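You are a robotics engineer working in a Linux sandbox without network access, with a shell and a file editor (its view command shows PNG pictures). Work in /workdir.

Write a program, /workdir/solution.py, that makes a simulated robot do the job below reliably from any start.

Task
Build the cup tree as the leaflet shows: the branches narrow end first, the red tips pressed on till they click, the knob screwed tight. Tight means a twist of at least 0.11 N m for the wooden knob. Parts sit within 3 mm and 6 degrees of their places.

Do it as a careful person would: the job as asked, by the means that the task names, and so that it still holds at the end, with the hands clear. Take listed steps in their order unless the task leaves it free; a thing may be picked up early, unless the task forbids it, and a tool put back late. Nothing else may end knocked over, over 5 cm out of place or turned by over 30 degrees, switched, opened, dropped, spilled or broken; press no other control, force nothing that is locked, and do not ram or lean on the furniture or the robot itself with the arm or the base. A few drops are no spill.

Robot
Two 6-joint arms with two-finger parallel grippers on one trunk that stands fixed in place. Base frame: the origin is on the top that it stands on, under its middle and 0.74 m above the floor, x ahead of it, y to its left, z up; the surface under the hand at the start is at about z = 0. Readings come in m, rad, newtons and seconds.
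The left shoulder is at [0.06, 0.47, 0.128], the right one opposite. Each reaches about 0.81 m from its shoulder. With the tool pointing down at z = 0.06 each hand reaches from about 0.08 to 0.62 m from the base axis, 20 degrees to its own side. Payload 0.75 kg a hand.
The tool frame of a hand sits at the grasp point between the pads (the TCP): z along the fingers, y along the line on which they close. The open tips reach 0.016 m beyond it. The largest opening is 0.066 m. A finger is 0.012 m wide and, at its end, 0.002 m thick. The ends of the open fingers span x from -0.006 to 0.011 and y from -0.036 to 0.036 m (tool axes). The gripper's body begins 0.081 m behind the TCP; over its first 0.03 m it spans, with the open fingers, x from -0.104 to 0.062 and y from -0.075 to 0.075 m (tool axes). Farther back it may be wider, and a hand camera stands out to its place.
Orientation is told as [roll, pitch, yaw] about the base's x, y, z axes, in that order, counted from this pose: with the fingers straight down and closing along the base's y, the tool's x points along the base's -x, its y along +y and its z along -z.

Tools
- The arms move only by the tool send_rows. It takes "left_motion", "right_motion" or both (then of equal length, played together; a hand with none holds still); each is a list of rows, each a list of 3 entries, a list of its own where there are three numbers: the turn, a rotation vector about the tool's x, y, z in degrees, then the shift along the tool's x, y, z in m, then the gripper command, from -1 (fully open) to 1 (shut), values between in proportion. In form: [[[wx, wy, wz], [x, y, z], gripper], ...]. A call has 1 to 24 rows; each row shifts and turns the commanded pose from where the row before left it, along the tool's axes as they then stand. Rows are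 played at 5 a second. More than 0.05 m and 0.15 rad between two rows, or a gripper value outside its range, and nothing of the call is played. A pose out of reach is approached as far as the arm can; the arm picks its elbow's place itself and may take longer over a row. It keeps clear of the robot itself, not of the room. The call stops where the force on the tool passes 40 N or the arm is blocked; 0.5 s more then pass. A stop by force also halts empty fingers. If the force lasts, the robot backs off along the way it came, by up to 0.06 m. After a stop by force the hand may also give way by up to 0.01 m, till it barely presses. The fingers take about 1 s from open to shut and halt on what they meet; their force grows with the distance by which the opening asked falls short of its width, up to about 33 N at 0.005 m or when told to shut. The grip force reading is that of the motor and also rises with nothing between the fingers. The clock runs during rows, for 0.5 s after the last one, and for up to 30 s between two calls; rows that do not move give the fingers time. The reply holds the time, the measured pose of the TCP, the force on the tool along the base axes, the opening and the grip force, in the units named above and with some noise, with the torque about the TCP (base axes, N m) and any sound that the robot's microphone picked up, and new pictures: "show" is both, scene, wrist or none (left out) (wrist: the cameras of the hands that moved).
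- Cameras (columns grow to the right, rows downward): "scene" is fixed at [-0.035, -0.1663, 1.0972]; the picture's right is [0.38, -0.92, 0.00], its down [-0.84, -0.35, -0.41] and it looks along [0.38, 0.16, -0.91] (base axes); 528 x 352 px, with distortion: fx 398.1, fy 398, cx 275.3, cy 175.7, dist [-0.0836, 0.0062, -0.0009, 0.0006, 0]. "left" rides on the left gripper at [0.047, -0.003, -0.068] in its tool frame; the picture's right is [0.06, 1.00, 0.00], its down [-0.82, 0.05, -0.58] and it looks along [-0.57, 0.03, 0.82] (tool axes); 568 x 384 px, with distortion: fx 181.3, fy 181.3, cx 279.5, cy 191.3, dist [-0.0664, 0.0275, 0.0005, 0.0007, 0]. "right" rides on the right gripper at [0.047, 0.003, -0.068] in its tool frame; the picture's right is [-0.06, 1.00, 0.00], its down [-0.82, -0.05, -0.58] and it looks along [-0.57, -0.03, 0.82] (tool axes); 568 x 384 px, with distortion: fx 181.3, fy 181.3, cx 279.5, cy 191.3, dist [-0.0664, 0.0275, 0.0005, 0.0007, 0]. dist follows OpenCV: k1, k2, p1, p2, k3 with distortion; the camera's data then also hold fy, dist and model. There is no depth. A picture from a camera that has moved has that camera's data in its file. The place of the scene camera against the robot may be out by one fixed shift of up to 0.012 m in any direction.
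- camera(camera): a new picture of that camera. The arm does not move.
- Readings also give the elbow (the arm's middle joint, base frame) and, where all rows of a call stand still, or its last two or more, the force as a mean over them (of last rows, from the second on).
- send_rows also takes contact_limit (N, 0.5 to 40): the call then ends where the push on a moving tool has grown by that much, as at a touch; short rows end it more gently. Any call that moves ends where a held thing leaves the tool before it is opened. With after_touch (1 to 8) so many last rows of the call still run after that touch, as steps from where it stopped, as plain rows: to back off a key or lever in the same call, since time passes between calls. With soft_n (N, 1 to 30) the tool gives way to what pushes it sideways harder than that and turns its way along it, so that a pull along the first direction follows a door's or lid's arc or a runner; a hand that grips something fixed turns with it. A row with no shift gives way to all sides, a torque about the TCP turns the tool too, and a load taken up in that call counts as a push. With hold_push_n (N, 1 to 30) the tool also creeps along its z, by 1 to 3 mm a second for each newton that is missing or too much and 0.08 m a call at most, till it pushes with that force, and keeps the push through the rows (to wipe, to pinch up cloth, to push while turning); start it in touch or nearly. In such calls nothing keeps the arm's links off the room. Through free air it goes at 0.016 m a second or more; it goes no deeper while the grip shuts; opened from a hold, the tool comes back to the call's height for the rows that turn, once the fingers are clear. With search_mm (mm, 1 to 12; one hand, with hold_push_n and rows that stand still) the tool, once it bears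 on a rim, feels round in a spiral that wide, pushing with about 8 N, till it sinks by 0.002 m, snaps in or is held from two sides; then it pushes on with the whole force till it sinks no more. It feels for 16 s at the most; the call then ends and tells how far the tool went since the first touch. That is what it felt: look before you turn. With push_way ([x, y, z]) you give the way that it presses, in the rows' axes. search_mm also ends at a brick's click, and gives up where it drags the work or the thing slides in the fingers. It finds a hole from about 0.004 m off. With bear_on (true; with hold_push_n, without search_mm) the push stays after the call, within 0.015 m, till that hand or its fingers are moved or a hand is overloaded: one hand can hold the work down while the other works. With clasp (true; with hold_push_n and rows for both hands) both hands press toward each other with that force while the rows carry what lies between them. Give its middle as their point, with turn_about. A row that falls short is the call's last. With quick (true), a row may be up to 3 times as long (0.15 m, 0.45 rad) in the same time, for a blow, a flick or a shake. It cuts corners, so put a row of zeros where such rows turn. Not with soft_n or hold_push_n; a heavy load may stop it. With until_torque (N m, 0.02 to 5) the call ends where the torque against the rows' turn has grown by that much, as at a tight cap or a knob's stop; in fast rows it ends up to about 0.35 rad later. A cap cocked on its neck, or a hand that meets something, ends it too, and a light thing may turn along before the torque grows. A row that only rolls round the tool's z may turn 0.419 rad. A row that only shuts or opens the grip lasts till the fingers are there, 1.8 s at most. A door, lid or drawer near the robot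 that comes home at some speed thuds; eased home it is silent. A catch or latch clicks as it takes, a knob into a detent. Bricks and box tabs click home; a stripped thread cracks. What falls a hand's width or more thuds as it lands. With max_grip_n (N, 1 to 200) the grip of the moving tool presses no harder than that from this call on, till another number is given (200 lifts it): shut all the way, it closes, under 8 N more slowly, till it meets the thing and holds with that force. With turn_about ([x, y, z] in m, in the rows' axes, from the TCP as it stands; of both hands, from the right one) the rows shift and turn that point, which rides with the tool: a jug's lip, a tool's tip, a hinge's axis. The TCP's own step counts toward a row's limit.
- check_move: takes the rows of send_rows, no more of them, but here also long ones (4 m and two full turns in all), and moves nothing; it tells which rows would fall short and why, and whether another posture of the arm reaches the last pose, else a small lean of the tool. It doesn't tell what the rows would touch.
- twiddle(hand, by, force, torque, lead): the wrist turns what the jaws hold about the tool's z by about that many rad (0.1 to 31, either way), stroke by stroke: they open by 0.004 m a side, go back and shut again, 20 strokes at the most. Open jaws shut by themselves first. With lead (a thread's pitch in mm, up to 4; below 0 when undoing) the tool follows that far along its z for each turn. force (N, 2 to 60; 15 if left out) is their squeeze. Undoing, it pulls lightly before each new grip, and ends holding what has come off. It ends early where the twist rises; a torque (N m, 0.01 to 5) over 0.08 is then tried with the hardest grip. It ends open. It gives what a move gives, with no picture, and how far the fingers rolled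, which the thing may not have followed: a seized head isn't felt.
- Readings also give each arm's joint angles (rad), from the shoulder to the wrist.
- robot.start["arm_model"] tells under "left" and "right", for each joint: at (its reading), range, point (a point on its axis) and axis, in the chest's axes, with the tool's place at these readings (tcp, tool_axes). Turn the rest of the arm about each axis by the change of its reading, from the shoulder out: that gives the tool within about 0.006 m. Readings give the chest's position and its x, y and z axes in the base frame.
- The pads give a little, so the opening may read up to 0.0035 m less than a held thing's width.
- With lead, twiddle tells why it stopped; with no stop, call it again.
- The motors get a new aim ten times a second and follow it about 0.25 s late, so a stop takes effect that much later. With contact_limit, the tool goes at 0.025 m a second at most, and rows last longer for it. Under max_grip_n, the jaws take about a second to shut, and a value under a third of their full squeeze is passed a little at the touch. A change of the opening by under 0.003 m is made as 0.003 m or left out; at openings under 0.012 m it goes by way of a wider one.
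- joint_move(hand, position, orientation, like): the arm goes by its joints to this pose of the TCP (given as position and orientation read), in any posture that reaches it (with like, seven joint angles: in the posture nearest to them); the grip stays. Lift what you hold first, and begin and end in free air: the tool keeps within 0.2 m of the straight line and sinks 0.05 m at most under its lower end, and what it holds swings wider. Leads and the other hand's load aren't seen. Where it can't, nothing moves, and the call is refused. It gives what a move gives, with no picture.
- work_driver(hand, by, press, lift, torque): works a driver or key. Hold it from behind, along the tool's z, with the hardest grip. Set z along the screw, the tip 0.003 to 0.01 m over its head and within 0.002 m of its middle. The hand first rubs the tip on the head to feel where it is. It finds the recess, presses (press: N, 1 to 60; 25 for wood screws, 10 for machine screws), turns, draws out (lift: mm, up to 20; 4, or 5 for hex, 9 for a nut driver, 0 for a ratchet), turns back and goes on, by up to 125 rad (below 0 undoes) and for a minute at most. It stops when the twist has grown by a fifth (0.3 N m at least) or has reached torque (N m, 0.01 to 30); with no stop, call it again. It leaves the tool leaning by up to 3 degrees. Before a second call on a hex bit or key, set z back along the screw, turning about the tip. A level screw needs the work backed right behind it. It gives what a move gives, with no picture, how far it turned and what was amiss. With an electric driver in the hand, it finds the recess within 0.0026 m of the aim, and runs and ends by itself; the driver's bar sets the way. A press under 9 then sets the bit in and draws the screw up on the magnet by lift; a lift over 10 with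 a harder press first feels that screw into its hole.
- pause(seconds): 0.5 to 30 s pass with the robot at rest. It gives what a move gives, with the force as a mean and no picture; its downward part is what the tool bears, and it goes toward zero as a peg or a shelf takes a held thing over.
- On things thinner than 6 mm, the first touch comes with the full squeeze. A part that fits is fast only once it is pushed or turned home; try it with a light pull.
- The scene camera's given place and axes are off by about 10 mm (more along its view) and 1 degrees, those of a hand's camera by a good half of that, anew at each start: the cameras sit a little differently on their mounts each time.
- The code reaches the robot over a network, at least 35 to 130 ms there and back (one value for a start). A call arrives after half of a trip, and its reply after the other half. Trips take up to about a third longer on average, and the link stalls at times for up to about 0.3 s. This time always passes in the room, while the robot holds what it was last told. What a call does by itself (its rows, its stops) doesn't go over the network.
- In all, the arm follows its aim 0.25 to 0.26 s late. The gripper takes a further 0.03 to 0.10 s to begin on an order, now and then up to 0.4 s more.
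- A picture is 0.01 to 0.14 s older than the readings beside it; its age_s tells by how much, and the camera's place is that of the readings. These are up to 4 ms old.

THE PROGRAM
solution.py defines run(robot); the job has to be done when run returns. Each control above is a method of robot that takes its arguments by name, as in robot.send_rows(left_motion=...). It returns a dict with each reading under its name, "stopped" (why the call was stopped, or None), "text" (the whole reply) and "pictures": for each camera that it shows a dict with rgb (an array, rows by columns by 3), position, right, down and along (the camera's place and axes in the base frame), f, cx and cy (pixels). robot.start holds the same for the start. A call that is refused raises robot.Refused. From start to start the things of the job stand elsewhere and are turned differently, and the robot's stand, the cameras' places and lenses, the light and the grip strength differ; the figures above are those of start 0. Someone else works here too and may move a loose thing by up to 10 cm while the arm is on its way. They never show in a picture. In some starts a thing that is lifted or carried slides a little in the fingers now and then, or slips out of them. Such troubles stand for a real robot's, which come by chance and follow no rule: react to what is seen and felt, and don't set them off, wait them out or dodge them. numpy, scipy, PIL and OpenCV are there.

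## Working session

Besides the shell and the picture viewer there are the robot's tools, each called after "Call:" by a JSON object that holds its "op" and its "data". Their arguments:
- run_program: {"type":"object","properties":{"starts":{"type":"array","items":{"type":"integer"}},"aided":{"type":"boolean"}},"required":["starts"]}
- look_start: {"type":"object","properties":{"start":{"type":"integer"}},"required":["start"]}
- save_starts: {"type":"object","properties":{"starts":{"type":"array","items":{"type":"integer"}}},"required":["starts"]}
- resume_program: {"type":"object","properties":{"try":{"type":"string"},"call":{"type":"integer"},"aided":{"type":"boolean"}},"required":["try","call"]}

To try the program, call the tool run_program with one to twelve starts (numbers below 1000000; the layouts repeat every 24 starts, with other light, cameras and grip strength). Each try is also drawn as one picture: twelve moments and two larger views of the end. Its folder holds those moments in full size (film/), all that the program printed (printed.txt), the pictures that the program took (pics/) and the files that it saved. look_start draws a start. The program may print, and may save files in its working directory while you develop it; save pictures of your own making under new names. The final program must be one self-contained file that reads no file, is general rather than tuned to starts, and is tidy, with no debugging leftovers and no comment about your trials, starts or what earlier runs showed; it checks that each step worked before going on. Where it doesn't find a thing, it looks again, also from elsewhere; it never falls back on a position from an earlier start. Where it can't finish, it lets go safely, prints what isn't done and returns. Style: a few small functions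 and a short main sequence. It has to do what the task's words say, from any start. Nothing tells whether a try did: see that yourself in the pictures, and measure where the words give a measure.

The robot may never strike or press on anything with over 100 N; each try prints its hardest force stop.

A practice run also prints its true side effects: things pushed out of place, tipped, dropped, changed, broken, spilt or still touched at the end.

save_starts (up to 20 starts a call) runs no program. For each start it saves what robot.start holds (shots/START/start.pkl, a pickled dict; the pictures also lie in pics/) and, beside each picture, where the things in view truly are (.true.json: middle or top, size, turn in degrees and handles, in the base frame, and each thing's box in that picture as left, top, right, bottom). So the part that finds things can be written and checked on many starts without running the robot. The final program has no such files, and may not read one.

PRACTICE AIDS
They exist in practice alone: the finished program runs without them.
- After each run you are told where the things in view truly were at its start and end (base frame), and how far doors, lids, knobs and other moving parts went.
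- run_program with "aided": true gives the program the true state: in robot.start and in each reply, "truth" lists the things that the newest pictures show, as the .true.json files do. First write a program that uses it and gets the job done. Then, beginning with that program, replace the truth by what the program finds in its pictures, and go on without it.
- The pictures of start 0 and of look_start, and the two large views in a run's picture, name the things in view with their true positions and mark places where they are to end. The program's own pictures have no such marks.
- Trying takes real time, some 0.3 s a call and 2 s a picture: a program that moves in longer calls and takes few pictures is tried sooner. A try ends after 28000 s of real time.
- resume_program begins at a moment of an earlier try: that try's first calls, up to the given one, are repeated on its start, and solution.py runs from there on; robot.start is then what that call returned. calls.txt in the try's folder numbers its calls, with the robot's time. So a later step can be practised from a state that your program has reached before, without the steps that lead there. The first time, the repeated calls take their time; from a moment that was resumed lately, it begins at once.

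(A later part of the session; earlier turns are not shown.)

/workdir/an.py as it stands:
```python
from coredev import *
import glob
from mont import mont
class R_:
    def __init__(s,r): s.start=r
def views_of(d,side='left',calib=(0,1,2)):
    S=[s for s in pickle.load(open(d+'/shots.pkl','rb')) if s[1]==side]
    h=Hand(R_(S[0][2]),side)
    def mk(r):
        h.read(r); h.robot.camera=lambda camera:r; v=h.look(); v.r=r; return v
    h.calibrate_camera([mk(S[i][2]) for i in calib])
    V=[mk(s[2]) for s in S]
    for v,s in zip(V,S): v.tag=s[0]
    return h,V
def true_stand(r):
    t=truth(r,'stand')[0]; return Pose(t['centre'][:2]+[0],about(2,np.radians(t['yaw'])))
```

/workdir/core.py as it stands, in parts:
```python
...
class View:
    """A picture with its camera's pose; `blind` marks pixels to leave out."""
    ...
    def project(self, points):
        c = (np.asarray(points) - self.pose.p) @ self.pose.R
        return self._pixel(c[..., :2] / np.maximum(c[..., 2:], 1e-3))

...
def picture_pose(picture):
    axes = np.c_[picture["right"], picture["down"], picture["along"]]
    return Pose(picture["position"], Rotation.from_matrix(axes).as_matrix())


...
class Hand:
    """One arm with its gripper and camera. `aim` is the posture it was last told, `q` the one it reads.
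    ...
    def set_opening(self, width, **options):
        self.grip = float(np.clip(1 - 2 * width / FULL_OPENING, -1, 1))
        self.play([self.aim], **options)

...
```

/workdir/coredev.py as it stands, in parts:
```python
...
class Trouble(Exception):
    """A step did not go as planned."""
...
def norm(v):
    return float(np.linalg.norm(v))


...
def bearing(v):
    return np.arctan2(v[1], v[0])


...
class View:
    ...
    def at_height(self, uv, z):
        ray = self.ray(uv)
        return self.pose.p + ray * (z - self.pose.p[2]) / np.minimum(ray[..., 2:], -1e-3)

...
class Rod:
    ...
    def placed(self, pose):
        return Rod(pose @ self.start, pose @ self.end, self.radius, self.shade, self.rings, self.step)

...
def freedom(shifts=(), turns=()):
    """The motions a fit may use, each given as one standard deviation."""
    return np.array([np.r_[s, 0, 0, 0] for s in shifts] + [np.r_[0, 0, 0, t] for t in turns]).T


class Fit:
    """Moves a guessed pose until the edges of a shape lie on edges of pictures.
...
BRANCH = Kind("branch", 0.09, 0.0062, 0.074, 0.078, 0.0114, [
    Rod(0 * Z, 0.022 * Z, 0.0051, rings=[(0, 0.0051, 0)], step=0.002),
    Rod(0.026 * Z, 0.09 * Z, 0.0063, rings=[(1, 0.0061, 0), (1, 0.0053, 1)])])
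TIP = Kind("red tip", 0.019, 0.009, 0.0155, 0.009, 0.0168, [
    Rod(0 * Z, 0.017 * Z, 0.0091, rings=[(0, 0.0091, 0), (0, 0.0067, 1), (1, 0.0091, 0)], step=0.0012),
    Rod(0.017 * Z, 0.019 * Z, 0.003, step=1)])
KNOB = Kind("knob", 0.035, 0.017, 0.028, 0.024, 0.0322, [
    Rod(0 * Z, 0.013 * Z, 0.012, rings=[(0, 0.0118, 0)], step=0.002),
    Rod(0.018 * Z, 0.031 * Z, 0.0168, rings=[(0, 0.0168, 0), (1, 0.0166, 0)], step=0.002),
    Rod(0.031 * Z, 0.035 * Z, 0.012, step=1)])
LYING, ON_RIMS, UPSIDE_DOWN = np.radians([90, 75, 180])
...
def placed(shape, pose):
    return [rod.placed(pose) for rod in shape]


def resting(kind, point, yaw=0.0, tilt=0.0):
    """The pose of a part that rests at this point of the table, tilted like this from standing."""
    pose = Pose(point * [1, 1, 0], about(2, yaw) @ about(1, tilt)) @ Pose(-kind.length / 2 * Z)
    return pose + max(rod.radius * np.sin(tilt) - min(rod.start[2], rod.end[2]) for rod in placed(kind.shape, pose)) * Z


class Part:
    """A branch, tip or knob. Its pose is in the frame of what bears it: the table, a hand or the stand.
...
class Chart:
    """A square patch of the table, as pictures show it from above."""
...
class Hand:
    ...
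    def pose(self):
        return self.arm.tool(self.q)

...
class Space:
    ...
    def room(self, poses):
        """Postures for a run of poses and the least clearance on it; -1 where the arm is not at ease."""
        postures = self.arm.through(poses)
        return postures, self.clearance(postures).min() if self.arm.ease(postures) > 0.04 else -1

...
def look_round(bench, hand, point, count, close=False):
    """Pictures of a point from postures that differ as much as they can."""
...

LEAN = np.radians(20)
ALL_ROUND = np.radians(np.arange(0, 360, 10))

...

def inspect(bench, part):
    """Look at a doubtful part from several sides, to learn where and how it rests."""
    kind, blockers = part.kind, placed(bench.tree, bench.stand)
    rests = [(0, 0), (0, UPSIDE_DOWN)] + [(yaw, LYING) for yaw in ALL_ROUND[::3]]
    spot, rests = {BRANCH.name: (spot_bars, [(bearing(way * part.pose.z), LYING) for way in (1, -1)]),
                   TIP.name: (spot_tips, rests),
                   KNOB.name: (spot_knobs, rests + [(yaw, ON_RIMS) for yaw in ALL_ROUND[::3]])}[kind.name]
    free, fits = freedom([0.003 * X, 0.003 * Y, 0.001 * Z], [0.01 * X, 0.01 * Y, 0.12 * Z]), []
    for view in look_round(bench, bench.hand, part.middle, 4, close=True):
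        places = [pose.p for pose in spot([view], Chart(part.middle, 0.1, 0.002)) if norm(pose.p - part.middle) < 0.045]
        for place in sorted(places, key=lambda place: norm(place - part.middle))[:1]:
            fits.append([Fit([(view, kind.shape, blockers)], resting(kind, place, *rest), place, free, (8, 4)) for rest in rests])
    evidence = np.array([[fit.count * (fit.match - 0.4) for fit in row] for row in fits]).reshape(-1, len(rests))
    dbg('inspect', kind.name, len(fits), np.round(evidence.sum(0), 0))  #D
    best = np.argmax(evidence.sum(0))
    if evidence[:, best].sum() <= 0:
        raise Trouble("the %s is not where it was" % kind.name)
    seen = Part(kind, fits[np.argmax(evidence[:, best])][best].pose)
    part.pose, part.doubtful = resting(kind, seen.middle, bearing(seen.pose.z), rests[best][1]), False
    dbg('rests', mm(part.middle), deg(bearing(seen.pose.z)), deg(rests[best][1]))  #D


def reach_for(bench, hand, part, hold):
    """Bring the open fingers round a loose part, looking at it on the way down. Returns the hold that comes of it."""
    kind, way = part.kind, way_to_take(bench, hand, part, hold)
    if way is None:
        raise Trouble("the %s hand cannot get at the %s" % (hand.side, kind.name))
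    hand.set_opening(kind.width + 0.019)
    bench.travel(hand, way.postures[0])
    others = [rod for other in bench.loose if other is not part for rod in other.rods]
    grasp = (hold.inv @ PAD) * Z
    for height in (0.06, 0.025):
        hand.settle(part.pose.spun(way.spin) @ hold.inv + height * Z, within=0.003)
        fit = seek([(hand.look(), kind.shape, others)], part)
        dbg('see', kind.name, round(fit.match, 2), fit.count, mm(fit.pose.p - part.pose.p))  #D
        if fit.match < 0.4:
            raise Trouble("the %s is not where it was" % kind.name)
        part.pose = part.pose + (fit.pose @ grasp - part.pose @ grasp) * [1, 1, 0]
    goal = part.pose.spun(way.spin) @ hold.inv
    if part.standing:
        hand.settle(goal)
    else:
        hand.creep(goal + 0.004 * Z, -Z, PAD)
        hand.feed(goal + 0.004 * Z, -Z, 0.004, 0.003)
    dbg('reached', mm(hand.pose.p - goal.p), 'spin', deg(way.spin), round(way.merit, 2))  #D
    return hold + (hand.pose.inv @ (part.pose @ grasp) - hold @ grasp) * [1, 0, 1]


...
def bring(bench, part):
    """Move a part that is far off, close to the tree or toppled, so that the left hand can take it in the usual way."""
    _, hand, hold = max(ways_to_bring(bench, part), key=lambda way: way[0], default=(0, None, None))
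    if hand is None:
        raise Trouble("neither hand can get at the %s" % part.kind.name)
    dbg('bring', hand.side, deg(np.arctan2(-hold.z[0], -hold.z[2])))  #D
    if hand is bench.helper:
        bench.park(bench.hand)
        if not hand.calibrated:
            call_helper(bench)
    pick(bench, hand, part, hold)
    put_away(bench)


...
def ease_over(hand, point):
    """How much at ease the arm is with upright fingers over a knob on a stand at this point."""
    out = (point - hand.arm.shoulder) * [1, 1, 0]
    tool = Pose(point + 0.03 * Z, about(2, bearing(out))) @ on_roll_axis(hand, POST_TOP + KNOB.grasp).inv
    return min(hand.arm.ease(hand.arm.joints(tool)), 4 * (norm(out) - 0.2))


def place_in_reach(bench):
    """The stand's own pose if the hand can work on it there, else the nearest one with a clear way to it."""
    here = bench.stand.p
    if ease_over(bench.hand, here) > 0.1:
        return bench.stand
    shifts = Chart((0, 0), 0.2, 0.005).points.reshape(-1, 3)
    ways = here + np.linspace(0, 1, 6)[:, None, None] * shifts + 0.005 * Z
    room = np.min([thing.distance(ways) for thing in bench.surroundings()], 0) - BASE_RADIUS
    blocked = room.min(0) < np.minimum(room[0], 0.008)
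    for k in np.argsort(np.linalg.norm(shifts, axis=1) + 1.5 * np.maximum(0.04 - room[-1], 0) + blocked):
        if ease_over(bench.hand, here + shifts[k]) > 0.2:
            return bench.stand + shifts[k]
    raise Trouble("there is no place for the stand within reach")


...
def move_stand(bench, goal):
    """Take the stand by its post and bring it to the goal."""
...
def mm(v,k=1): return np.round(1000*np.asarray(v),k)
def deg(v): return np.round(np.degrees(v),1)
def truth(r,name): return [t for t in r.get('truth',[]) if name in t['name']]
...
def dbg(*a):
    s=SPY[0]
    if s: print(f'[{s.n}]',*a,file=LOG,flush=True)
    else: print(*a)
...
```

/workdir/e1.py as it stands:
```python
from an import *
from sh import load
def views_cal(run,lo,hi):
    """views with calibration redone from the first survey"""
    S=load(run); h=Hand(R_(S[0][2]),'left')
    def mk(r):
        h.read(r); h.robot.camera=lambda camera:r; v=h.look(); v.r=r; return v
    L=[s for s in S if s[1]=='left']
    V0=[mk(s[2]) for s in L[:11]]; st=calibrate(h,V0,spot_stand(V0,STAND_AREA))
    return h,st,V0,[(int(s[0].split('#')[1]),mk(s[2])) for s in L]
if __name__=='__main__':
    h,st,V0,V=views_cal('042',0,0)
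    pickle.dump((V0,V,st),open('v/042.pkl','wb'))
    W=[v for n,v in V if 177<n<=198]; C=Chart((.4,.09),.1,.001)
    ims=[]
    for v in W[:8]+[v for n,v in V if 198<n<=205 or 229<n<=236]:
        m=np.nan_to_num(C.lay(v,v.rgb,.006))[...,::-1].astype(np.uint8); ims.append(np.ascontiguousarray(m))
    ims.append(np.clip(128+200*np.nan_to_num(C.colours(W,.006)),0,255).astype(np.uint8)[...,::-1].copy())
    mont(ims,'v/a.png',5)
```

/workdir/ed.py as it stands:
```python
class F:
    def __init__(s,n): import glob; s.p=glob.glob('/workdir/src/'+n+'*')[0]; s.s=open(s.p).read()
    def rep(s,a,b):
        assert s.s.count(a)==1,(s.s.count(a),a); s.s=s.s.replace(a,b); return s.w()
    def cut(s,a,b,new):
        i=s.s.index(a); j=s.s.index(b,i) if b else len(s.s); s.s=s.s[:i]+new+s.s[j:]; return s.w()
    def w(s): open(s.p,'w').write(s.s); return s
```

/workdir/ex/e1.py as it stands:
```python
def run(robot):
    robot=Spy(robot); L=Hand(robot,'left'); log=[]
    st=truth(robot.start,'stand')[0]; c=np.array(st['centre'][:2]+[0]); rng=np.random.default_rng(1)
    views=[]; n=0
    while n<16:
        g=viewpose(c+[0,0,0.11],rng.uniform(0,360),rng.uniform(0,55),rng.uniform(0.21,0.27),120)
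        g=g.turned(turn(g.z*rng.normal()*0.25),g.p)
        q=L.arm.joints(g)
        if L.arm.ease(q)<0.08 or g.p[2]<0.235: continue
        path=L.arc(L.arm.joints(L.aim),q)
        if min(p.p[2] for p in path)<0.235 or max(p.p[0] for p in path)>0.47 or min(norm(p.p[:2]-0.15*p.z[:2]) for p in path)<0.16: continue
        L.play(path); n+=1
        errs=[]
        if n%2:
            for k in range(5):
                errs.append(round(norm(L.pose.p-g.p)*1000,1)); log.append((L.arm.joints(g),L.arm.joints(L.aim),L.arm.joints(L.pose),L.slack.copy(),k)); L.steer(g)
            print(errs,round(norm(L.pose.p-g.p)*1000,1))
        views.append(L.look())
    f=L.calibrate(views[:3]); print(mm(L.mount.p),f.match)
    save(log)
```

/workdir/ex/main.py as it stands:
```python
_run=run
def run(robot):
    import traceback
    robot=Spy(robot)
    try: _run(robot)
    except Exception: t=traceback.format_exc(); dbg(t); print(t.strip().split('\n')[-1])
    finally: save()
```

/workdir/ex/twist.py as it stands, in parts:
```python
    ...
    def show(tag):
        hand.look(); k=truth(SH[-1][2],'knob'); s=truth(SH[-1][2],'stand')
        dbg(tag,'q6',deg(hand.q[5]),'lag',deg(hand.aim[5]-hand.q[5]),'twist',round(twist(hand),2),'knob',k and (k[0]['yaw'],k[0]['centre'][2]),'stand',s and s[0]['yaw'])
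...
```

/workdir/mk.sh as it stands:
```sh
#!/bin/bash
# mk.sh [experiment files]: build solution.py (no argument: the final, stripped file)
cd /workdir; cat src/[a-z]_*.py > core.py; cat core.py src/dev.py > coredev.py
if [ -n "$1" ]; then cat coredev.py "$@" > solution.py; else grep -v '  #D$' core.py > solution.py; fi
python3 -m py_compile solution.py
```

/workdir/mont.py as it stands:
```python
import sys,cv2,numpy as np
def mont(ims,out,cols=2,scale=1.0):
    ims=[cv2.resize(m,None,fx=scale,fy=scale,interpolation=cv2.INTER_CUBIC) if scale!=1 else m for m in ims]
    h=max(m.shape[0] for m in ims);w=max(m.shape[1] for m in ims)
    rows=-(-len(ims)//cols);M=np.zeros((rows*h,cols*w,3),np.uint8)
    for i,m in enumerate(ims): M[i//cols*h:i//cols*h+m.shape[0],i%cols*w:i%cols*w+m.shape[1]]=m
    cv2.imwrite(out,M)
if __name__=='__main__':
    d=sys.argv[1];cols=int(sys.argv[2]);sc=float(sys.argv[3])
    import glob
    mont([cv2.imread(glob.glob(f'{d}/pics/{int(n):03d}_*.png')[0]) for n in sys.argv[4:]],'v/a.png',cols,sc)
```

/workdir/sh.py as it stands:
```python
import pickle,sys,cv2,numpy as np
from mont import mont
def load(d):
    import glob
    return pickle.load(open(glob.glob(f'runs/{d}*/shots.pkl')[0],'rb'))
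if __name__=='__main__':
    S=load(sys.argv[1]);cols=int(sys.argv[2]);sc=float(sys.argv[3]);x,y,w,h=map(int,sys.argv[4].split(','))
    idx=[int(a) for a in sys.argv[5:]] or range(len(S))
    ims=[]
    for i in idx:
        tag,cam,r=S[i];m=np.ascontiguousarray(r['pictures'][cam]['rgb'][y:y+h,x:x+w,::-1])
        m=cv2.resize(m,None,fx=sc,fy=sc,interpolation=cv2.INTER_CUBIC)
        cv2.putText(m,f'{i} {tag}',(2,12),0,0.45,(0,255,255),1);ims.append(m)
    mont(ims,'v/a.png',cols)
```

```bash
cd /workdir && for d in runs/044*; do echo $d; grep -v -e '  feed' -e '\] colour' -e '\] tree' -e '\] locate' -e '\] found' -e '\] branches' -e crept -e '\] spot' -e '\] see' -e '\] hold' -e inspect -e calibrated $d/dbg.txt | sed -e 's/  */ /g' -e 's/\[ /[/g' | cut -c1-110 | awk '{printf "%s | ", $0} END {print ""}'; done
```

```text
runs/044_start0
[30] reached [0.1 -0.4 -0.1] spin 310.0 2.64 | [31] grip 0.0168 | [36] DROPPED red tip | [68] rests [263.3 94.3 9.1] 171.3 90.0 | [68] TRUE [('red tip', [0.261, 0.09, 0.009], 90, -100.0)] | [68] Trouble: neither hand can get at the red tip | [101] rests [263.3 94. 9.1] 168.8 90.0 | [101] TRUE [('red tip', [0.261, 0.09, 0.009], 90, -100.0)] | [101] Trouble: neither hand can get at the red tip | [135] rests [261.4 92.7 9.1] 171.4 90.0 | [135] TRUE [('red tip', [0.261, 0.09, 0.009], 90, -100.0)] | [135] Trouble: neither hand can get at the red tip | [169] rests [262. 93.3 9.1] 171.1 90.0 | [169] TRUE [('red tip', [0.261, 0.09, 0.009], 90, -100.0)] | [169] Trouble: neither hand can get at the red tip | [181] reached [0.4 0.1 0.4] spin 330.0 3.05 | [182] grip 0.0114 | [187] DROPPED branch | [209] bars [([0.257, 0.056], 0.41)] [0.73] | [218] rests [261.4 55.2 6.3] 151.6 90.0 | [218] TRUE [('steel b', [0.259, 0.053, 0.006], 90, -118.0)] | [218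] Trouble: neither hand can get at the branch | [243] bars [([0.257, 0.056], 0.4)] [0.68] | [252] rests [260.7 55.8 6.3] 151.7 90.0 | [252] TRUE [('steel b', [0.259, 0.053, 0.006], 90, -118.0)] | [252] Trouble: neither hand can get at the branch | [277] bars [([0.257, 0.056], 0.41)] [0.72] | [286] rests [261.6 56.4 6.3] 151.9 90.0 | [286] TRUE [('steel b', [0.259, 0.053, 0.006], 90, -118.0)] | [286] Trouble: neither hand can get at the branch | [311] bars [([0.257, 0.056], 0.4), ([0.083, 0.542], 0.17)] [0.69, 0.34] | [321] rests [261.8 56.9 6.3] 152.1 90.0 | [321] TRUE [('steel b', [0.259, 0.053, 0.006], 90, -118.0)] | [321] Trouble: neither hand can get at the branch | [332] rests [385.9 267.6 17.5] -99.2 0.0 | [344] reached [-0.2 -0.2 0.4] spin 70.0 3.05 | [345] grip 0.0323 | [350] DROPPED knob | [373] bars [([0.257, 0.056], 0.41)] [0.7] | [382] rests [108. 135.3 16.1] -94.4 75.0 | [382] TRUE [] | [382] bring left 75.0 | [388] Trouble: the knob is not where it was | [417] bars [([0.257, 0.056], 0.42)] [0.69] | [426] rests [101.1 137.7 17.5] -122.9 180.0 | [426] TRUE [] | [426] bring right -127.0 | [445] helper 0.4 [66. -464.9 128. ] | [458] reached [0.2 0.5 3.3] spin 110.0 1.98 | [459] grip 0.0314 | [462] put [188.7 -55.2 16.8] [-0.5 0.87 0. ] [-0.3 0.52 -0.8 ] | [486] rests [175.1 -37.8 16.8] 120.7 90.0 | [486] TRUE [('wooden ', [0.173, -0.041, 0.017], 96, -150.0)] | [486] bring left 61.0 | [499] reached [0.2 -0.9 -0.9] spin 0.0 2.23 | [500] grip 0.0315 | [503] put [180. -40. 0.] [0. 0. 1.] [0.44 -0.76 -0.48] | [527] rests [179.1 -38.4 17.5] 157.3 0.0 | [527] TRUE [('wooden ', [0.177, -0.041, 0.018], 0, 17.0)] | 
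runs/044_start5
[31] reached [0. 0.3 -0.2] spin 300.0 2.63 | [32] grip 0.0168 | [37] DROPPED red tip | [67] rests [394.3 298.1 9.1] 60.9 90.0 | [67] TRUE [('red tip', [0.401, 0.304, 0.009], 90, -28.0)] | [67] bring left 90.0 | [83] reached [0.3 -0.8 -0.2] spin 0.0 2.3 | [84] grip 0.0167 | [87] put [394.7 298.2 9.1] [-0.5 -0.87 0. ] [0.03 0.04 -1. ] | [114] rests [395. 294.8 9.1] -120.4 90.0 | [114] TRUE [('red tip', [0.398, 0.305, 0.009], 90, 152.0)] | [114] bring left 54.0 | [128] reached [0.2 0.1 1.3] spin 0.0 2.16 | [129] grip 0.0167 | [132] put [390. 290. 0.] [0. 0. 1.] [0. -0.83 -0.56] | [157] rests [387.8 283.6 9.5] -116.6 0.0 | [157] TRUE [('red tip', [0.394, 0.288, 0.01], 0, -105.0)] | [166] reached [-0.1 -0.1 -0.5] spin 320.0 3.04 | [167] grip 0.0111 | [172] NOTE send_rows ['heard: thud'] | [172] DROPPED branch | [195] bars [([0.395, 0.23], 0.47), ([0.347, 0.194], 0.16)] [0.7, 0.27] | [204] rests [393.4 229.7 6.3] -144.9 90.0 | [204] TRUE [('steel b', [0.399, 0.237, 0.006], 90, 126.0)] | [204] bring left 90.0 | [216] reached [1.4 -1. -0. ] spin 0.0 2.26 | [217] grip 0.0112 | [239] peck [0.1 -1. -16.6] | [250] rests [487.2 -13. 17.5] 150.6 0.0 | [250] bring right 35.0 | [269] helper -4.6 [26.7 -472.9 128. ] | [282] reached [0.6 -0.3 0.8] spin 260.0 3.05 | [283] grip 0.0323 | [286] put [120. -70. 0.] [0. 0. 1.] [-0.29 0.5 -0.82] | [311] rests [127.9 -72.3 17.5] 18.6 0.0 | [319] reached [-0.4 -0. 0.2] spin 240.0 3.01 | [320] grip 0.0325 | [325] DROPPED knob | [358] rests [266.6 268.5 16.1] -56.9 75.0 | [358] TRUE [('wooden ', [0.274, 0.273, 0.016], 75, -139.0)] | [358] bring left 39.0 | [375] reached [-0.3 -0.7 -3.2] spin 0.0 2.18 | [376] grip 0.032 | [379] put [270. 440. 0.] [0. 0. 1.] [-0.31 -0.54 -0.78] | [405] rests [270.7 444.2 17.5] -176.6 0.0 | [405] TRUE [('wooden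 ', [0.274, 0.45, 0.018], 0, 179.0)] | 
runs/044_start8
[29] reached [-0.5 -0.4 -0.3] spin 310.0 2.64 | [30] grip 0.0167 | [35] NOTE send_rows ['heard: thud'] | [35] DROPPED red tip | [66] rests [444. 401.2 9.1] 3.6 90.0 | [66] TRUE [('red tip', [0.436, 0.394, 0.009], 90, 91.0)] | [66] bring left 90.0 | [79] reached [-2. -0.7 -0.4] spin 0.0 2.43 | [80] grip 0.0167 | [83] put [445.2 401.8 9.1] [0.5 0.87 0. ] [0.12 -0.14 -0.98] | [109] rests [445.8 405.4 9.1] 59.9 90.0 | [109] TRUE [('red tip', [0.439, 0.399, 0.009], 90, 149.0)] | [109] bring left 54.0 | [127] reached [0. 1.1 -0.1] spin 0.0 2.21 | [128] grip 0.0168 | [131] put [450. 410. 0.] [0. 0. 1.] [-0.15 0.82 -0.55] | [157] rests [446.9 418.6 9.5] -50.9 0.0 | [157] TRUE [('red tip', [0.441, 0.411, 0.01], 0, 107.0)] | [168] reached [-0.3 0.2 -0.5] spin 320.0 3.05 | [169] grip 0.0111 | [174] DROPPED branch | [196] bars [([0.488, 0.212], 0.37)] [0.73] | [205] rests [494.4 209.6 6.3] 176.5 90.0 | [205] TRUE [('steel b', [0.486, 0.202, 0.006], 90, -94.0)] | [205] bring left 54.0 | [224] reached [0.5 -0.8 1.5] spin 0.0 1.77 | [225] grip 0.0112 | [241] peck [1.7 -3.4 0.8] | [251] peck [0.9 -3.1 0.6] | [266] peck [0.8 0.3 -17.4] | [278] rests [359.1 127.7 17.5] -90.6 0.0 | [292] reached [1.4 -1.1 1.3] spin 50.0 3.04 | [293] grip 0.0321 | [298] DROPPED knob | [330] rests [402.9 265.8 17.5] -162.6 0.0 | [330] TRUE [('wooden ', [0.403, 0.26, 0.018], 180, 95.0)] | 
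```

```bash
cd /workdir && grep 'inspect knob' runs/044*/dbg.txt | sed -e 's/  */ /g' | cut -c1-90; python3 - <<'E'
import sys; sys.path.insert(0,'/workdir')
from an import *
from sh import load
ims=[]
for run,lo,hi in (('044_start8',322,330),('044_start8',270,278),('044_start0',374,382),('044_start0',418,426)):
  for tag,cam,r in load(run):
    if lo<int(tag[1:])<=hi:
        t=truth(r,'wooden knob'); p=r['pictures'][cam]; v=View(p,picture_pose(p))
        c=np.array(t[0]['centre']) if t else np.array([.1,.135,.017]); u,w=np.clip(v.project(c).astype(int),60,[508,324])
        ims.append(cv2.resize(np.ascontiguousarray(p['rgb'][w-60:w+60,u-60:u+60,::-1]),None,fx=2,fy=2,interpolation=cv2.INTER_CUBIC))
mont(ims,'v/a.png',4)
E
```

```text
runs/044_start0/dbg.txt:[332] inspect knob 4 [122. 10. 9. 9. -19. -0. -4. 1. 6. 2. 3. -7. 
runs/044_start0/dbg.txt:[382] inspect knob 4 [ 22. 18. 3. -9. -3. 11. 12. 4. -1. -19. 11. 
runs/044_start0/dbg.txt:[426] inspect knob 4 [ 40. 69. 8. 3. -10. -4. -8. 7. -8. -0. -8. 2
runs/044_start0/dbg.txt:[486] inspect knob 4 [ 31. 16. -11. 0. -14. -4. 65. -4. -31. -1. 3
runs/044_start0/dbg.txt:[527] inspect knob 4 [102. -3. -33. -16. -7. -22. -29. -37. -7. -2
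runs/044_start5/dbg.txt:[250] inspect knob 4 [136. -5. 23. 10. 12. 5. 13. 12. 7. -6. 4. 7.
runs/044_start5/dbg.txt:[311] inspect knob 4 [117. 5. -9. -18. -10. -24. -35. -11. 0. -29.
runs/044_start5/dbg.txt:[358] inspect knob 4 [56. 20. 8. 13. 10. 11. 35. 19. 29. 18. 7. 21
runs/044_start5/dbg.txt:[405] inspect knob 4 [119. 3. -5. 3. 22. 5. -35. -19. -1. 16. 5. -
runs/044_start8/dbg.txt:[278] inspect knob 4 [119. 4. -1. -3. -8. -1. 11. 15. 10. -11. -10
runs/044_start8/dbg.txt:[330] inspect knob 4 [ 12. 11. -11. -5. -6. -22. -16. -7. -26. -11
```

View /workdir/v/a.png

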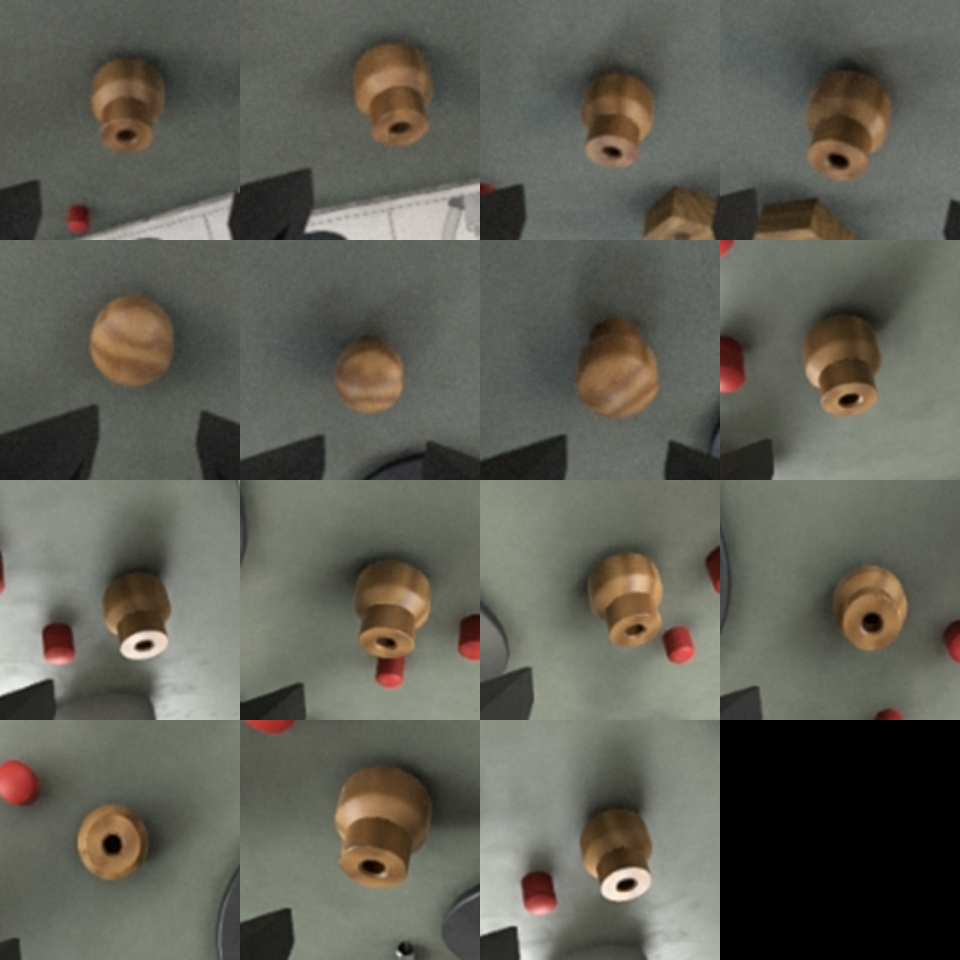

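```bash
cd /workdir && python3 - <<'E'
from ed import F
F('c_').rep("rings=[(0, 0.0118, 0)], step=0.002),","rings=[(0, 0.0118, 0), (0, 0.004, 1)], step=0.002),")
h=F('h_')
h.cut('def inspect','def reach_for','''def fit_rests(view, part, rests, blockers):
    """Find the part's colour in a picture and fit each of these rests (yaw, tilt) there; none if it doesn't show."""
    kind, chart = part.kind, Chart(part.middle, 0.1, 0.002)
    spots = (spot_bars if kind is BRANCH else spot_tips if kind is TIP else spot_knobs)([view], chart)
    place = min((spot.p for spot in spots), key=lambda place: norm(place - part.middle), default=Z)
    if norm(place - part.middle) > 0.05:
        return []
    poses = [resting(kind, place, *rest) for rest in rests]
    if kind is not BRANCH:
        pixel, waists = view.project(place + kind.waist * Z), [pose @ (kind.waist * Z) for pose in poses]
        poses = [pose + (view.at_height(pixel, waist[2]) - waist) for pose, waist in zip(poses, waists)]
    free = freedom([0.003 * X, 0.003 * Y, 0.001 * Z], [0.01 * X, 0.01 * Y, 0.12 * Z])
    return [Fit([(view, kind.shape, blockers)], pose, Part(kind, pose).middle, free, (8, 4)) for pose in poses]


def inspect(bench, part):
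    """Look at a doubtful part from several sides, to learn where and how it rests."""
    kind, tilts = part.kind, (LYING, ON_RIMS) if part.kind is KNOB else (LYING,)
    rests = [(0, 0), (0, UPSIDE_DOWN), *itertools.product(ALL_ROUND[::3], tilts)]
    if kind is BRANCH:
        rests = [(bearing(way * part.pose.z), LYING) for way in (1, -1)]
    views = look_round(bench, bench.hand, part.middle, 4, close=True)
    fits = list(filter(None, (fit_rests(view, part, rests, placed(bench.tree, bench.stand)) for view in views)))
    evidence = np.array([[fit.count * (fit.match - 0.4) for fit in row] for row in fits]).reshape(-1, len(rests))
    dbg('inspect', kind.name, len(fits), np.round(evidence.sum(0), 0))  #D
    best = np.argmax(evidence.sum(0))
    if evidence[:, best].sum() <= 0:
        raise Trouble("the %s is not where it was" % kind.name)
    seen = Part(kind, fits[np.argmax(evidence[:, best])][best].pose)
    part.pose, part.doubtful = resting(kind, seen.middle, bearing(seen.pose.z), rests[best][1]), False
    dbg('rests', mm(part.middle), deg(bearing(seen.pose.z)), deg(rests[best][1]))  #D


''')
h.rep('''    if hand is None:
        raise Trouble("neither hand''','''    if hand is None and norm(part.middle - bench.stand.p) < ELBOW_ROOM:
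        return move_stand(bench, place_in_reach(bench, part.middle))
    if hand is None:
        raise Trouble("neither hand''')
h.rep("LEAN = np.radians(20)\n","LEAN, ELBOW_ROOM = np.radians(20), 0.18\n")
i=F('i_')
i.rep('''def place_in_reach(bench):
    """The stand's own pose if the hand can work on it there, else the nearest one with a clear way to it."""
    here = bench.stand.p
    if ease_over(bench.hand, here) > 0.1:
        return bench.stand''','''def place_in_reach(bench, away_from=Z):
    """The stand's own pose if the hand can work on it there, else the nearest one with a clear way to it.
    It leaves room for a hand round the point `away_from`."""
    here = bench.stand.p
    if ease_over(bench.hand, here) > 0.1 and norm(here - away_from) > ELBOW_ROOM:
        return bench.stand''')
i.rep("    blocked = room.min(0) < np.minimum(room[0], 0.008)\n","    blocked = (room.min(0) < np.minimum(room[0], 0.008)) | (np.linalg.norm(here + shifts - away_from, axis=1) < ELBOW_ROOM + 0.012)\n")
E
cat > e3.py <<'E'
from e1 import *
import coredev as C
C.dbg=lambda *a:None
for run,lo,hi,p in (('044_start8',322,330,(.41,.265,.017)),('044_start0',374,382,(.105,.135,.017)),('044_start0',478,486,(.175,-.04,.017)),('044_start5',350,358,(.268,.268,.017)),('044_start5',397,405,(.27,.44,.017))):
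    h,st,V0,V=views_cal(run,0,0); part=Part(KNOB,resting(KNOB,np.array(p)))
    rests=[(0,0),(0,UPSIDE_DOWN),*itertools.product(ALL_ROUND[::3],(LYING,ON_RIMS))]
    fits=[fit_rests(v,part,rests,[]) for n,v in V if lo<n<=hi]; ev=np.array([[f.count*(f.match-.4) for f in r] for r in fits if r]).sum(0)
    print(run,hi,len(fits),np.round(ev[:2]),np.round(np.sort(ev[2:])[-3:]),deg(rests[np.argmax(ev)]))
E
./mk.sh ex/drop.py; python3 e3.py
```

```text
044_start8 330 4 [ 13. 171.] [21. 22. 23.] [  0. 180.]
044_start0 382 4 [ 25. 192.] [40. 40. 45.] [  0. 180.]
044_start0 486 4 [29. -1.] [ 17.  58. 106.] [120.  90.]
044_start5 358 3 [40. 10.] [36. 43. 71.] [300.  75.]
044_start5 405 4 [119.  -9.] [17. 19. 31.] [0. 0.]
```

```bash
cd /workdir && cat > ex/slip.py <<'E'
# test: the whole job, with parts let fall on purpose at random moments
def _hook4():
    old=Hand.play; rng=np.random.default_rng(); st=dict(part=None,n=0,at=0,plan={'branch':rng.integers(1,5),'red tip':rng.integers(1,5),'knob':1})
    def play(h,postures,**k):
        if h.part and h.side=='left':
            if st['part'] is not h.part:
                st.update(part=h.part,n=0); nm=h.part.kind.name; st['plan'][nm]-=1; st['at']=rng.integers(3,6) if st['plan'][nm]==0 else 0
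            st['n']+=1
            if st['n']==st['at']:
                cut=rng.integers(1,len(postures)+1); part=h.part; old(h,postures[:cut],**k); h.part=None; g=h.grip
                h.set_opening(h.opening+.012); h.grip=g; h.part=part; dbg('DROPPED',part.kind.name,mm(h.pose.p,0)); old(h,[h.aim])
        return old(h,postures,**k)
    Hand.play=play
_hook4()
E
./mk.sh ex/slip.py ex/main.py
```

```text
(no output)
```

Call:
{"op": "run_program", "data": {"starts": [20,3,9,15], "aided": true}}

```text
start 20: the program ran to its end; ended at 2869 s after 1543 calls; force stops 0; side effects: none; picture: runs/045_start20/film.png
truly, at the start (base frame, m): cup tree stand middle [0.298, 0.125, 0.106], turned 11.0 degrees; steel branch middle [0.199, 0.284, 0.051], turned -104.0 degrees; steel branch middle [0.244, 0.273, 0.051], turned -104.0 degrees; steel branch middle [0.289, 0.262, 0.051], turned -104.0 degrees; steel branch middle [0.333, 0.251, 0.051], turned -104.0 degrees; red tip cap middle [0.164, 0.108, 0.01], turned 179.0 degrees; red tip cap middle [0.244, -0.041, 0.01], turned -176.0 degrees; red tip cap middle [0.314, -0.117, 0.01], turned -169.0 degrees; red tip cap middle [0.317, -0.003, 0.01], turned 80.0 degrees; wooden knob middle [0.549, -0.115, 0.018], turned -30.0 degrees; wooden branch holder middle [0.266, 0.267, 0.012], turned -14.0 degrees; long bright tube middle [0.291, -0.28, 0.022], turned -90.0 degrees; long bright tube middle [0.26, -0.28, 0.022], turned -90.0 degrees; long bright tube middle [0.322, -0.28, 0.022], turned -90.0 degrees; long bright tube middle [0.229, -0.28, 0.022], turned -90.0 degrees; long bright tube middle [0.198, -0.28, 0.022], turned -90.0 degrees
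truly, at the end (base frame, m): cup tree stand middle [0.222, 0.157, 0.106], turned -22.0 degrees; steel branch middle [0.203, 0.111, 0.171], turned -145.0 degrees; steel branch middle [0.268, 0.138, 0.116], turned -84.0 degrees; steel branch middle [0.24, 0.203, 0.171], turned -9.0 degrees; steel branch middle [0.176, 0.175, 0.116], turned 86.0 degrees; red tip cap middle [0.297, 0.127, 0.145], turned -168.0 degrees; red tip cap middle [0.192, 0.082, 0.2], turned 47.0 degrees; red tip cap middle [0.146, 0.186, 0.145], turned 81.0 degrees; red tip cap middle [0.252, 0.232, 0.2], turned -45.0 degrees; wooden knob middle [0.061, 0.224, 0.017], turned 105.0 degrees; white rack base middle [0.325, -0.55, 0.02], turned -90.0 degrees; long bright tube middle [0.291, -0.28, 0.022], turned -90.0 degrees; long bright tube middle [0.322, -0.28, 0.022], turned -90.0 degrees; long bright tube middle [0.26, -0.28, 0.022], turned -90.0 degrees; long bright tube middle [0.229, -0.28, 0.022], turned -90.0 degrees; black side rail middle [0.38, -0.29, 0.017], turned 0.0 degrees
Trouble: the branch slipped out of the fingers
Trouble: the red tip slipped out of the fingers
Trouble: neither hand can get at the red tip
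Trouble: the red tip is not where it was
Trouble: neither hand can get at the red tip
Trouble: neither hand can get at the red tip
Trouble: neither hand can get at the red tip
Trouble: neither hand can get at the red tip
Trouble: no red tip comes to stand within reach
Trouble: the knob slipped out of the fingers
Not done: the knob not tight

start 3: the program ran to its end; ended at 987 s after 545 calls; force stops 0; side effects: none; picture: runs/045_start3/film.png
truly, at the start (base frame, m): cup tree stand middle [0.257, 0.101, 0.106], turned 111.0 degrees; steel branch middle [0.224, 0.333, 0.051], turned -99.0 degrees; steel branch middle [0.27, 0.326, 0.051], turned -99.0 degrees; steel branch middle [0.315, 0.319, 0.051], turned -99.0 degrees; steel branch middle [0.361, 0.311, 0.051], turned -99.0 degrees; red tip cap middle [0.21, -0.062, 0.01], turned 137.0 degrees; red tip cap middle [0.332, 0.235, 0.01], turned 142.0 degrees; red tip cap middle [0.387, -0.054, 0.01], turned 108.0 degrees; red tip cap middle [0.387, 0.002, 0.01], turned 37.0 degrees; wooden knob middle [0.338, -0.152, 0.018], turned 10.0 degrees; white rack base middle [0.275, -0.55, 0.02], turned -90.0 degrees; long bright tube middle [0.272, -0.28, 0.022], turned -90.0 degrees; black side rail middle [0.33, -0.29, 0.017], turned 0.0 degrees; long bright tube middle [0.241, -0.28, 0.022], turned -90.0 degrees; teal locking strip middle [0.382, -0.315, 0.007], turned 0.0 degrees; wooden branch holder middle [0.293, 0.322, 0.012], turned -9.0 degrees
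truly, at the end (base frame, m): cup tree stand middle [0.264, 0.08, 0.106], turned -23.0 degrees; steel branch middle [0.219, 0.1, 0.116], turned 59.0 degrees; steel branch middle [0.245, 0.035, 0.171], turned 161.0 degrees; steel branch middle [0.211, 0.265, 0.006], turned 15.0 degrees; steel branch middle [0.31, 0.06, 0.116], turned -118.0 degrees; red tip cap middle [0.21, -0.062, 0.01], turned 137.0 degrees; red tip cap middle [0.332, 0.235, 0.01], turned 142.0 degrees; red tip cap middle [0.387, -0.054, 0.01], turned 108.0 degrees; red tip cap middle [0.387, 0.002, 0.01], turned 37.0 degrees; wooden knob middle [0.338, -0.152, 0.018], turned 10.0 degrees; white rack base middle [0.275, -0.55, 0.02], turned -90.0 degrees; wooden branch holder middle [0.289, 0.324, 0.012], turned -9.0 degrees; long bright tube middle [0.272, -0.28, 0.022], turned -90.0 degrees; black side rail middle [0.33, -0.29, 0.017], turned 0.0 degrees; long bright tube middle [0.241, -0.28, 0.022], turned -90.0 degrees; teal locking strip middle [0.382, -0.315, 0.007], turned 0.0 degrees
Trouble: the branch slipped out of the fingers
Trouble: neither hand can get at the branch
Trouble: neither hand can get at the branch
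Trouble: neither hand can get at the branch
Trouble: neither hand can get at the branch
Trouble: neither hand can get at the branch
Trouble: neither hand can get at the branch
Trouble: neither hand can get at the branch
Trouble: neither hand can get at the branch
Trouble: neither hand can get at the branch
Not done: 1 of the branches not in, 4 of the red tips not pressed on, the knob not tight

start 9: the program ran to its end; ended at 924 s after 481 calls; force stops 0; side effects: none; picture: runs/045_start9/film.png
truly, at the start (base frame, m): cup tree stand middle [0.274, 0.156, 0.106], turned 0.0 degrees; steel branch middle [0.251, 0.281, 0.051], turned -79.0 degrees; steel branch middle [0.296, 0.289, 0.051], turned -79.0 degrees; steel branch middle [0.341, 0.298, 0.051], turned -79.0 degrees; steel branch middle [0.386, 0.306, 0.051], turned -79.0 degrees; red tip cap middle [0.392, -0.1, 0.01], turned 16.0 degrees; red tip cap middle [0.458, 0.087, 0.01], turned -26.0 degrees; red tip cap middle [0.13, -0.094, 0.01], turned 69.0 degrees; red tip cap middle [0.406, 0.082, 0.01], turned 105.0 degrees; wooden knob middle [0.357, 0.019, 0.018], turned 114.0 degrees; white rack base middle [0.325, -0.55, 0.02], turned -90.0 degrees; wooden branch holder middle [0.318, 0.293, 0.012], turned 11.0 degrees; long bright tube middle [0.291, -0.28, 0.022], turned -90.0 degrees; long bright tube middle [0.322, -0.28, 0.022], turned -90.0 degrees; long bright tube middle [0.26, -0.28, 0.022], turned -90.0 degrees; long bright tube middle [0.229, -0.28, 0.022], turned -90.0 degrees
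truly, at the end (base frame, m): cup tree stand middle [0.268, 0.158, 0.106], turned 136.0 degrees; steel branch middle [0.232, 0.193, 0.116], turned 80.0 degrees; steel branch middle [0.233, 0.122, 0.171], turned 176.0 degrees; steel branch middle [0.431, 0.271, 0.006], turned -77.0 degrees; steel branch middle [0.304, 0.123, 0.116], turned -109.0 degrees; red tip cap middle [0.392, -0.1, 0.01], turned 16.0 degrees; red tip cap middle [0.458, 0.087, 0.01], turned -26.0 degrees; red tip cap middle [0.13, -0.094, 0.01], turned 69.0 degrees; red tip cap middle [0.406, 0.082, 0.01], turned 105.0 degrees; wooden knob middle [0.357, 0.019, 0.018], turned 114.0 degrees; white rack base middle [0.325, -0.55, 0.02], turned -90.0 degrees; wooden branch holder middle [0.31, 0.298, 0.012], turned 10.0 degrees; long bright tube middle [0.291, -0.28, 0.022], turned -90.0 degrees; long bright tube middle [0.322, -0.28, 0.022], turned -90.0 degrees; long bright tube middle [0.26, -0.28, 0.022], turned -90.0 degrees; long bright tube middle [0.229, -0.28, 0.022], turned -90.0 degrees
Trouble: the branch slipped out of the fingers
Trouble: neither hand can get at the branch
Trouble: neither hand can get at the branch
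Trouble: neither hand can get at the branch
Trouble: the branch is not where it was
Trouble: neither hand can get at the branch
Trouble: neither hand can get at the branch
Trouble: neither hand can get at the branch
Trouble: neither hand can get at the branch
Trouble: neither hand can get at the branch
Not done: 1 of the branches not in, 4 of the red tips not pressed on, the knob not tight

start 15: the program ran to its end; ended at 649 s after 399 calls; force stops 0; side effects: none; picture: runs/045_start15/film.png
truly, at the start (base frame, m): cup tree stand middle [0.237, 0.073, 0.106], turned 56.0 degrees; steel branch middle [0.231, 0.325, 0.051], turned -108.0 degrees; steel branch middle [0.274, 0.311, 0.051], turned -108.0 degrees; steel branch middle [0.318, 0.297, 0.051], turned -108.0 degrees; steel branch middle [0.362, 0.284, 0.051], turned -108.0 degrees; red tip cap middle [0.075, -0.008, 0.01], turned 111.0 degrees; red tip cap middle [0.341, -0.083, 0.01], turned 98.0 degrees; red tip cap middle [0.154, -0.127, 0.01], turned -45.0 degrees; red tip cap middle [0.361, -0.001, 0.01], turned 91.0 degrees; wooden knob middle [0.39, -0.124, 0.018], turned 171.0 degrees; wooden branch holder middle [0.296, 0.304, 0.012], turned -18.0 degrees; white rack base middle [0.325, -0.55, 0.02], turned -90.0 degrees; long bright tube middle [0.291, -0.28, 0.022], turned -90.0 degrees; long bright tube middle [0.322, -0.28, 0.022], turned -90.0 degrees; long bright tube middle [0.26, -0.28, 0.022], turned -90.0 degrees; long bright tube middle [0.229, -0.28, 0.022], turned -90.0 degrees
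truly, at the end (base frame, m): cup tree stand middle [0.237, 0.073, 0.106], turned 56.0 degrees; steel branch middle [0.312, 0.187, 0.006], turned -36.0 degrees; steel branch middle [0.279, 0.334, 0.051], turned -101.0 degrees; steel branch middle [0.323, 0.31, 0.051], turned -104.0 degrees; steel branch middle [0.366, 0.292, 0.051], turned -101.0 degrees; red tip cap middle [0.075, -0.008, 0.01], turned 111.0 degrees; red tip cap middle [0.341, -0.083, 0.01], turned 98.0 degrees; red tip cap middle [0.154, -0.127, 0.01], turned -45.0 degrees; red tip cap middle [0.361, -0.001, 0.01], turned 91.0 degrees; wooden knob middle [0.39, -0.124, 0.018], turned 171.0 degrees; white rack base middle [0.325, -0.55, 0.02], turned -90.0 degrees; wooden branch holder middle [0.303, 0.322, 0.012], turned -22.0 degrees; long bright tube middle [0.291, -0.28, 0.022], turned -90.0 degrees; long bright tube middle [0.322, -0.28, 0.022], turned -90.0 degrees; long bright tube middle [0.26, -0.28, 0.022], turned -90.0 degrees; long bright tube middle [0.229, -0.28, 0.022], turned -90.0 degrees
Trouble: the branch slipped out of the fingers
Trouble: the fingers did not close on the branch
Trouble: the branch is not where it was
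Trouble: the branch is not where it was
Trouble: the branch is not where it was
Trouble: the branch is not where it was
Trouble: the branch is not where it was
Trouble: the branch is not where it was
Trouble: the branch is not where it was
Trouble: the branch is not where it was
Not done: 4 of the branches not in, 4 of the red tips not pressed on, the knob not tight
```

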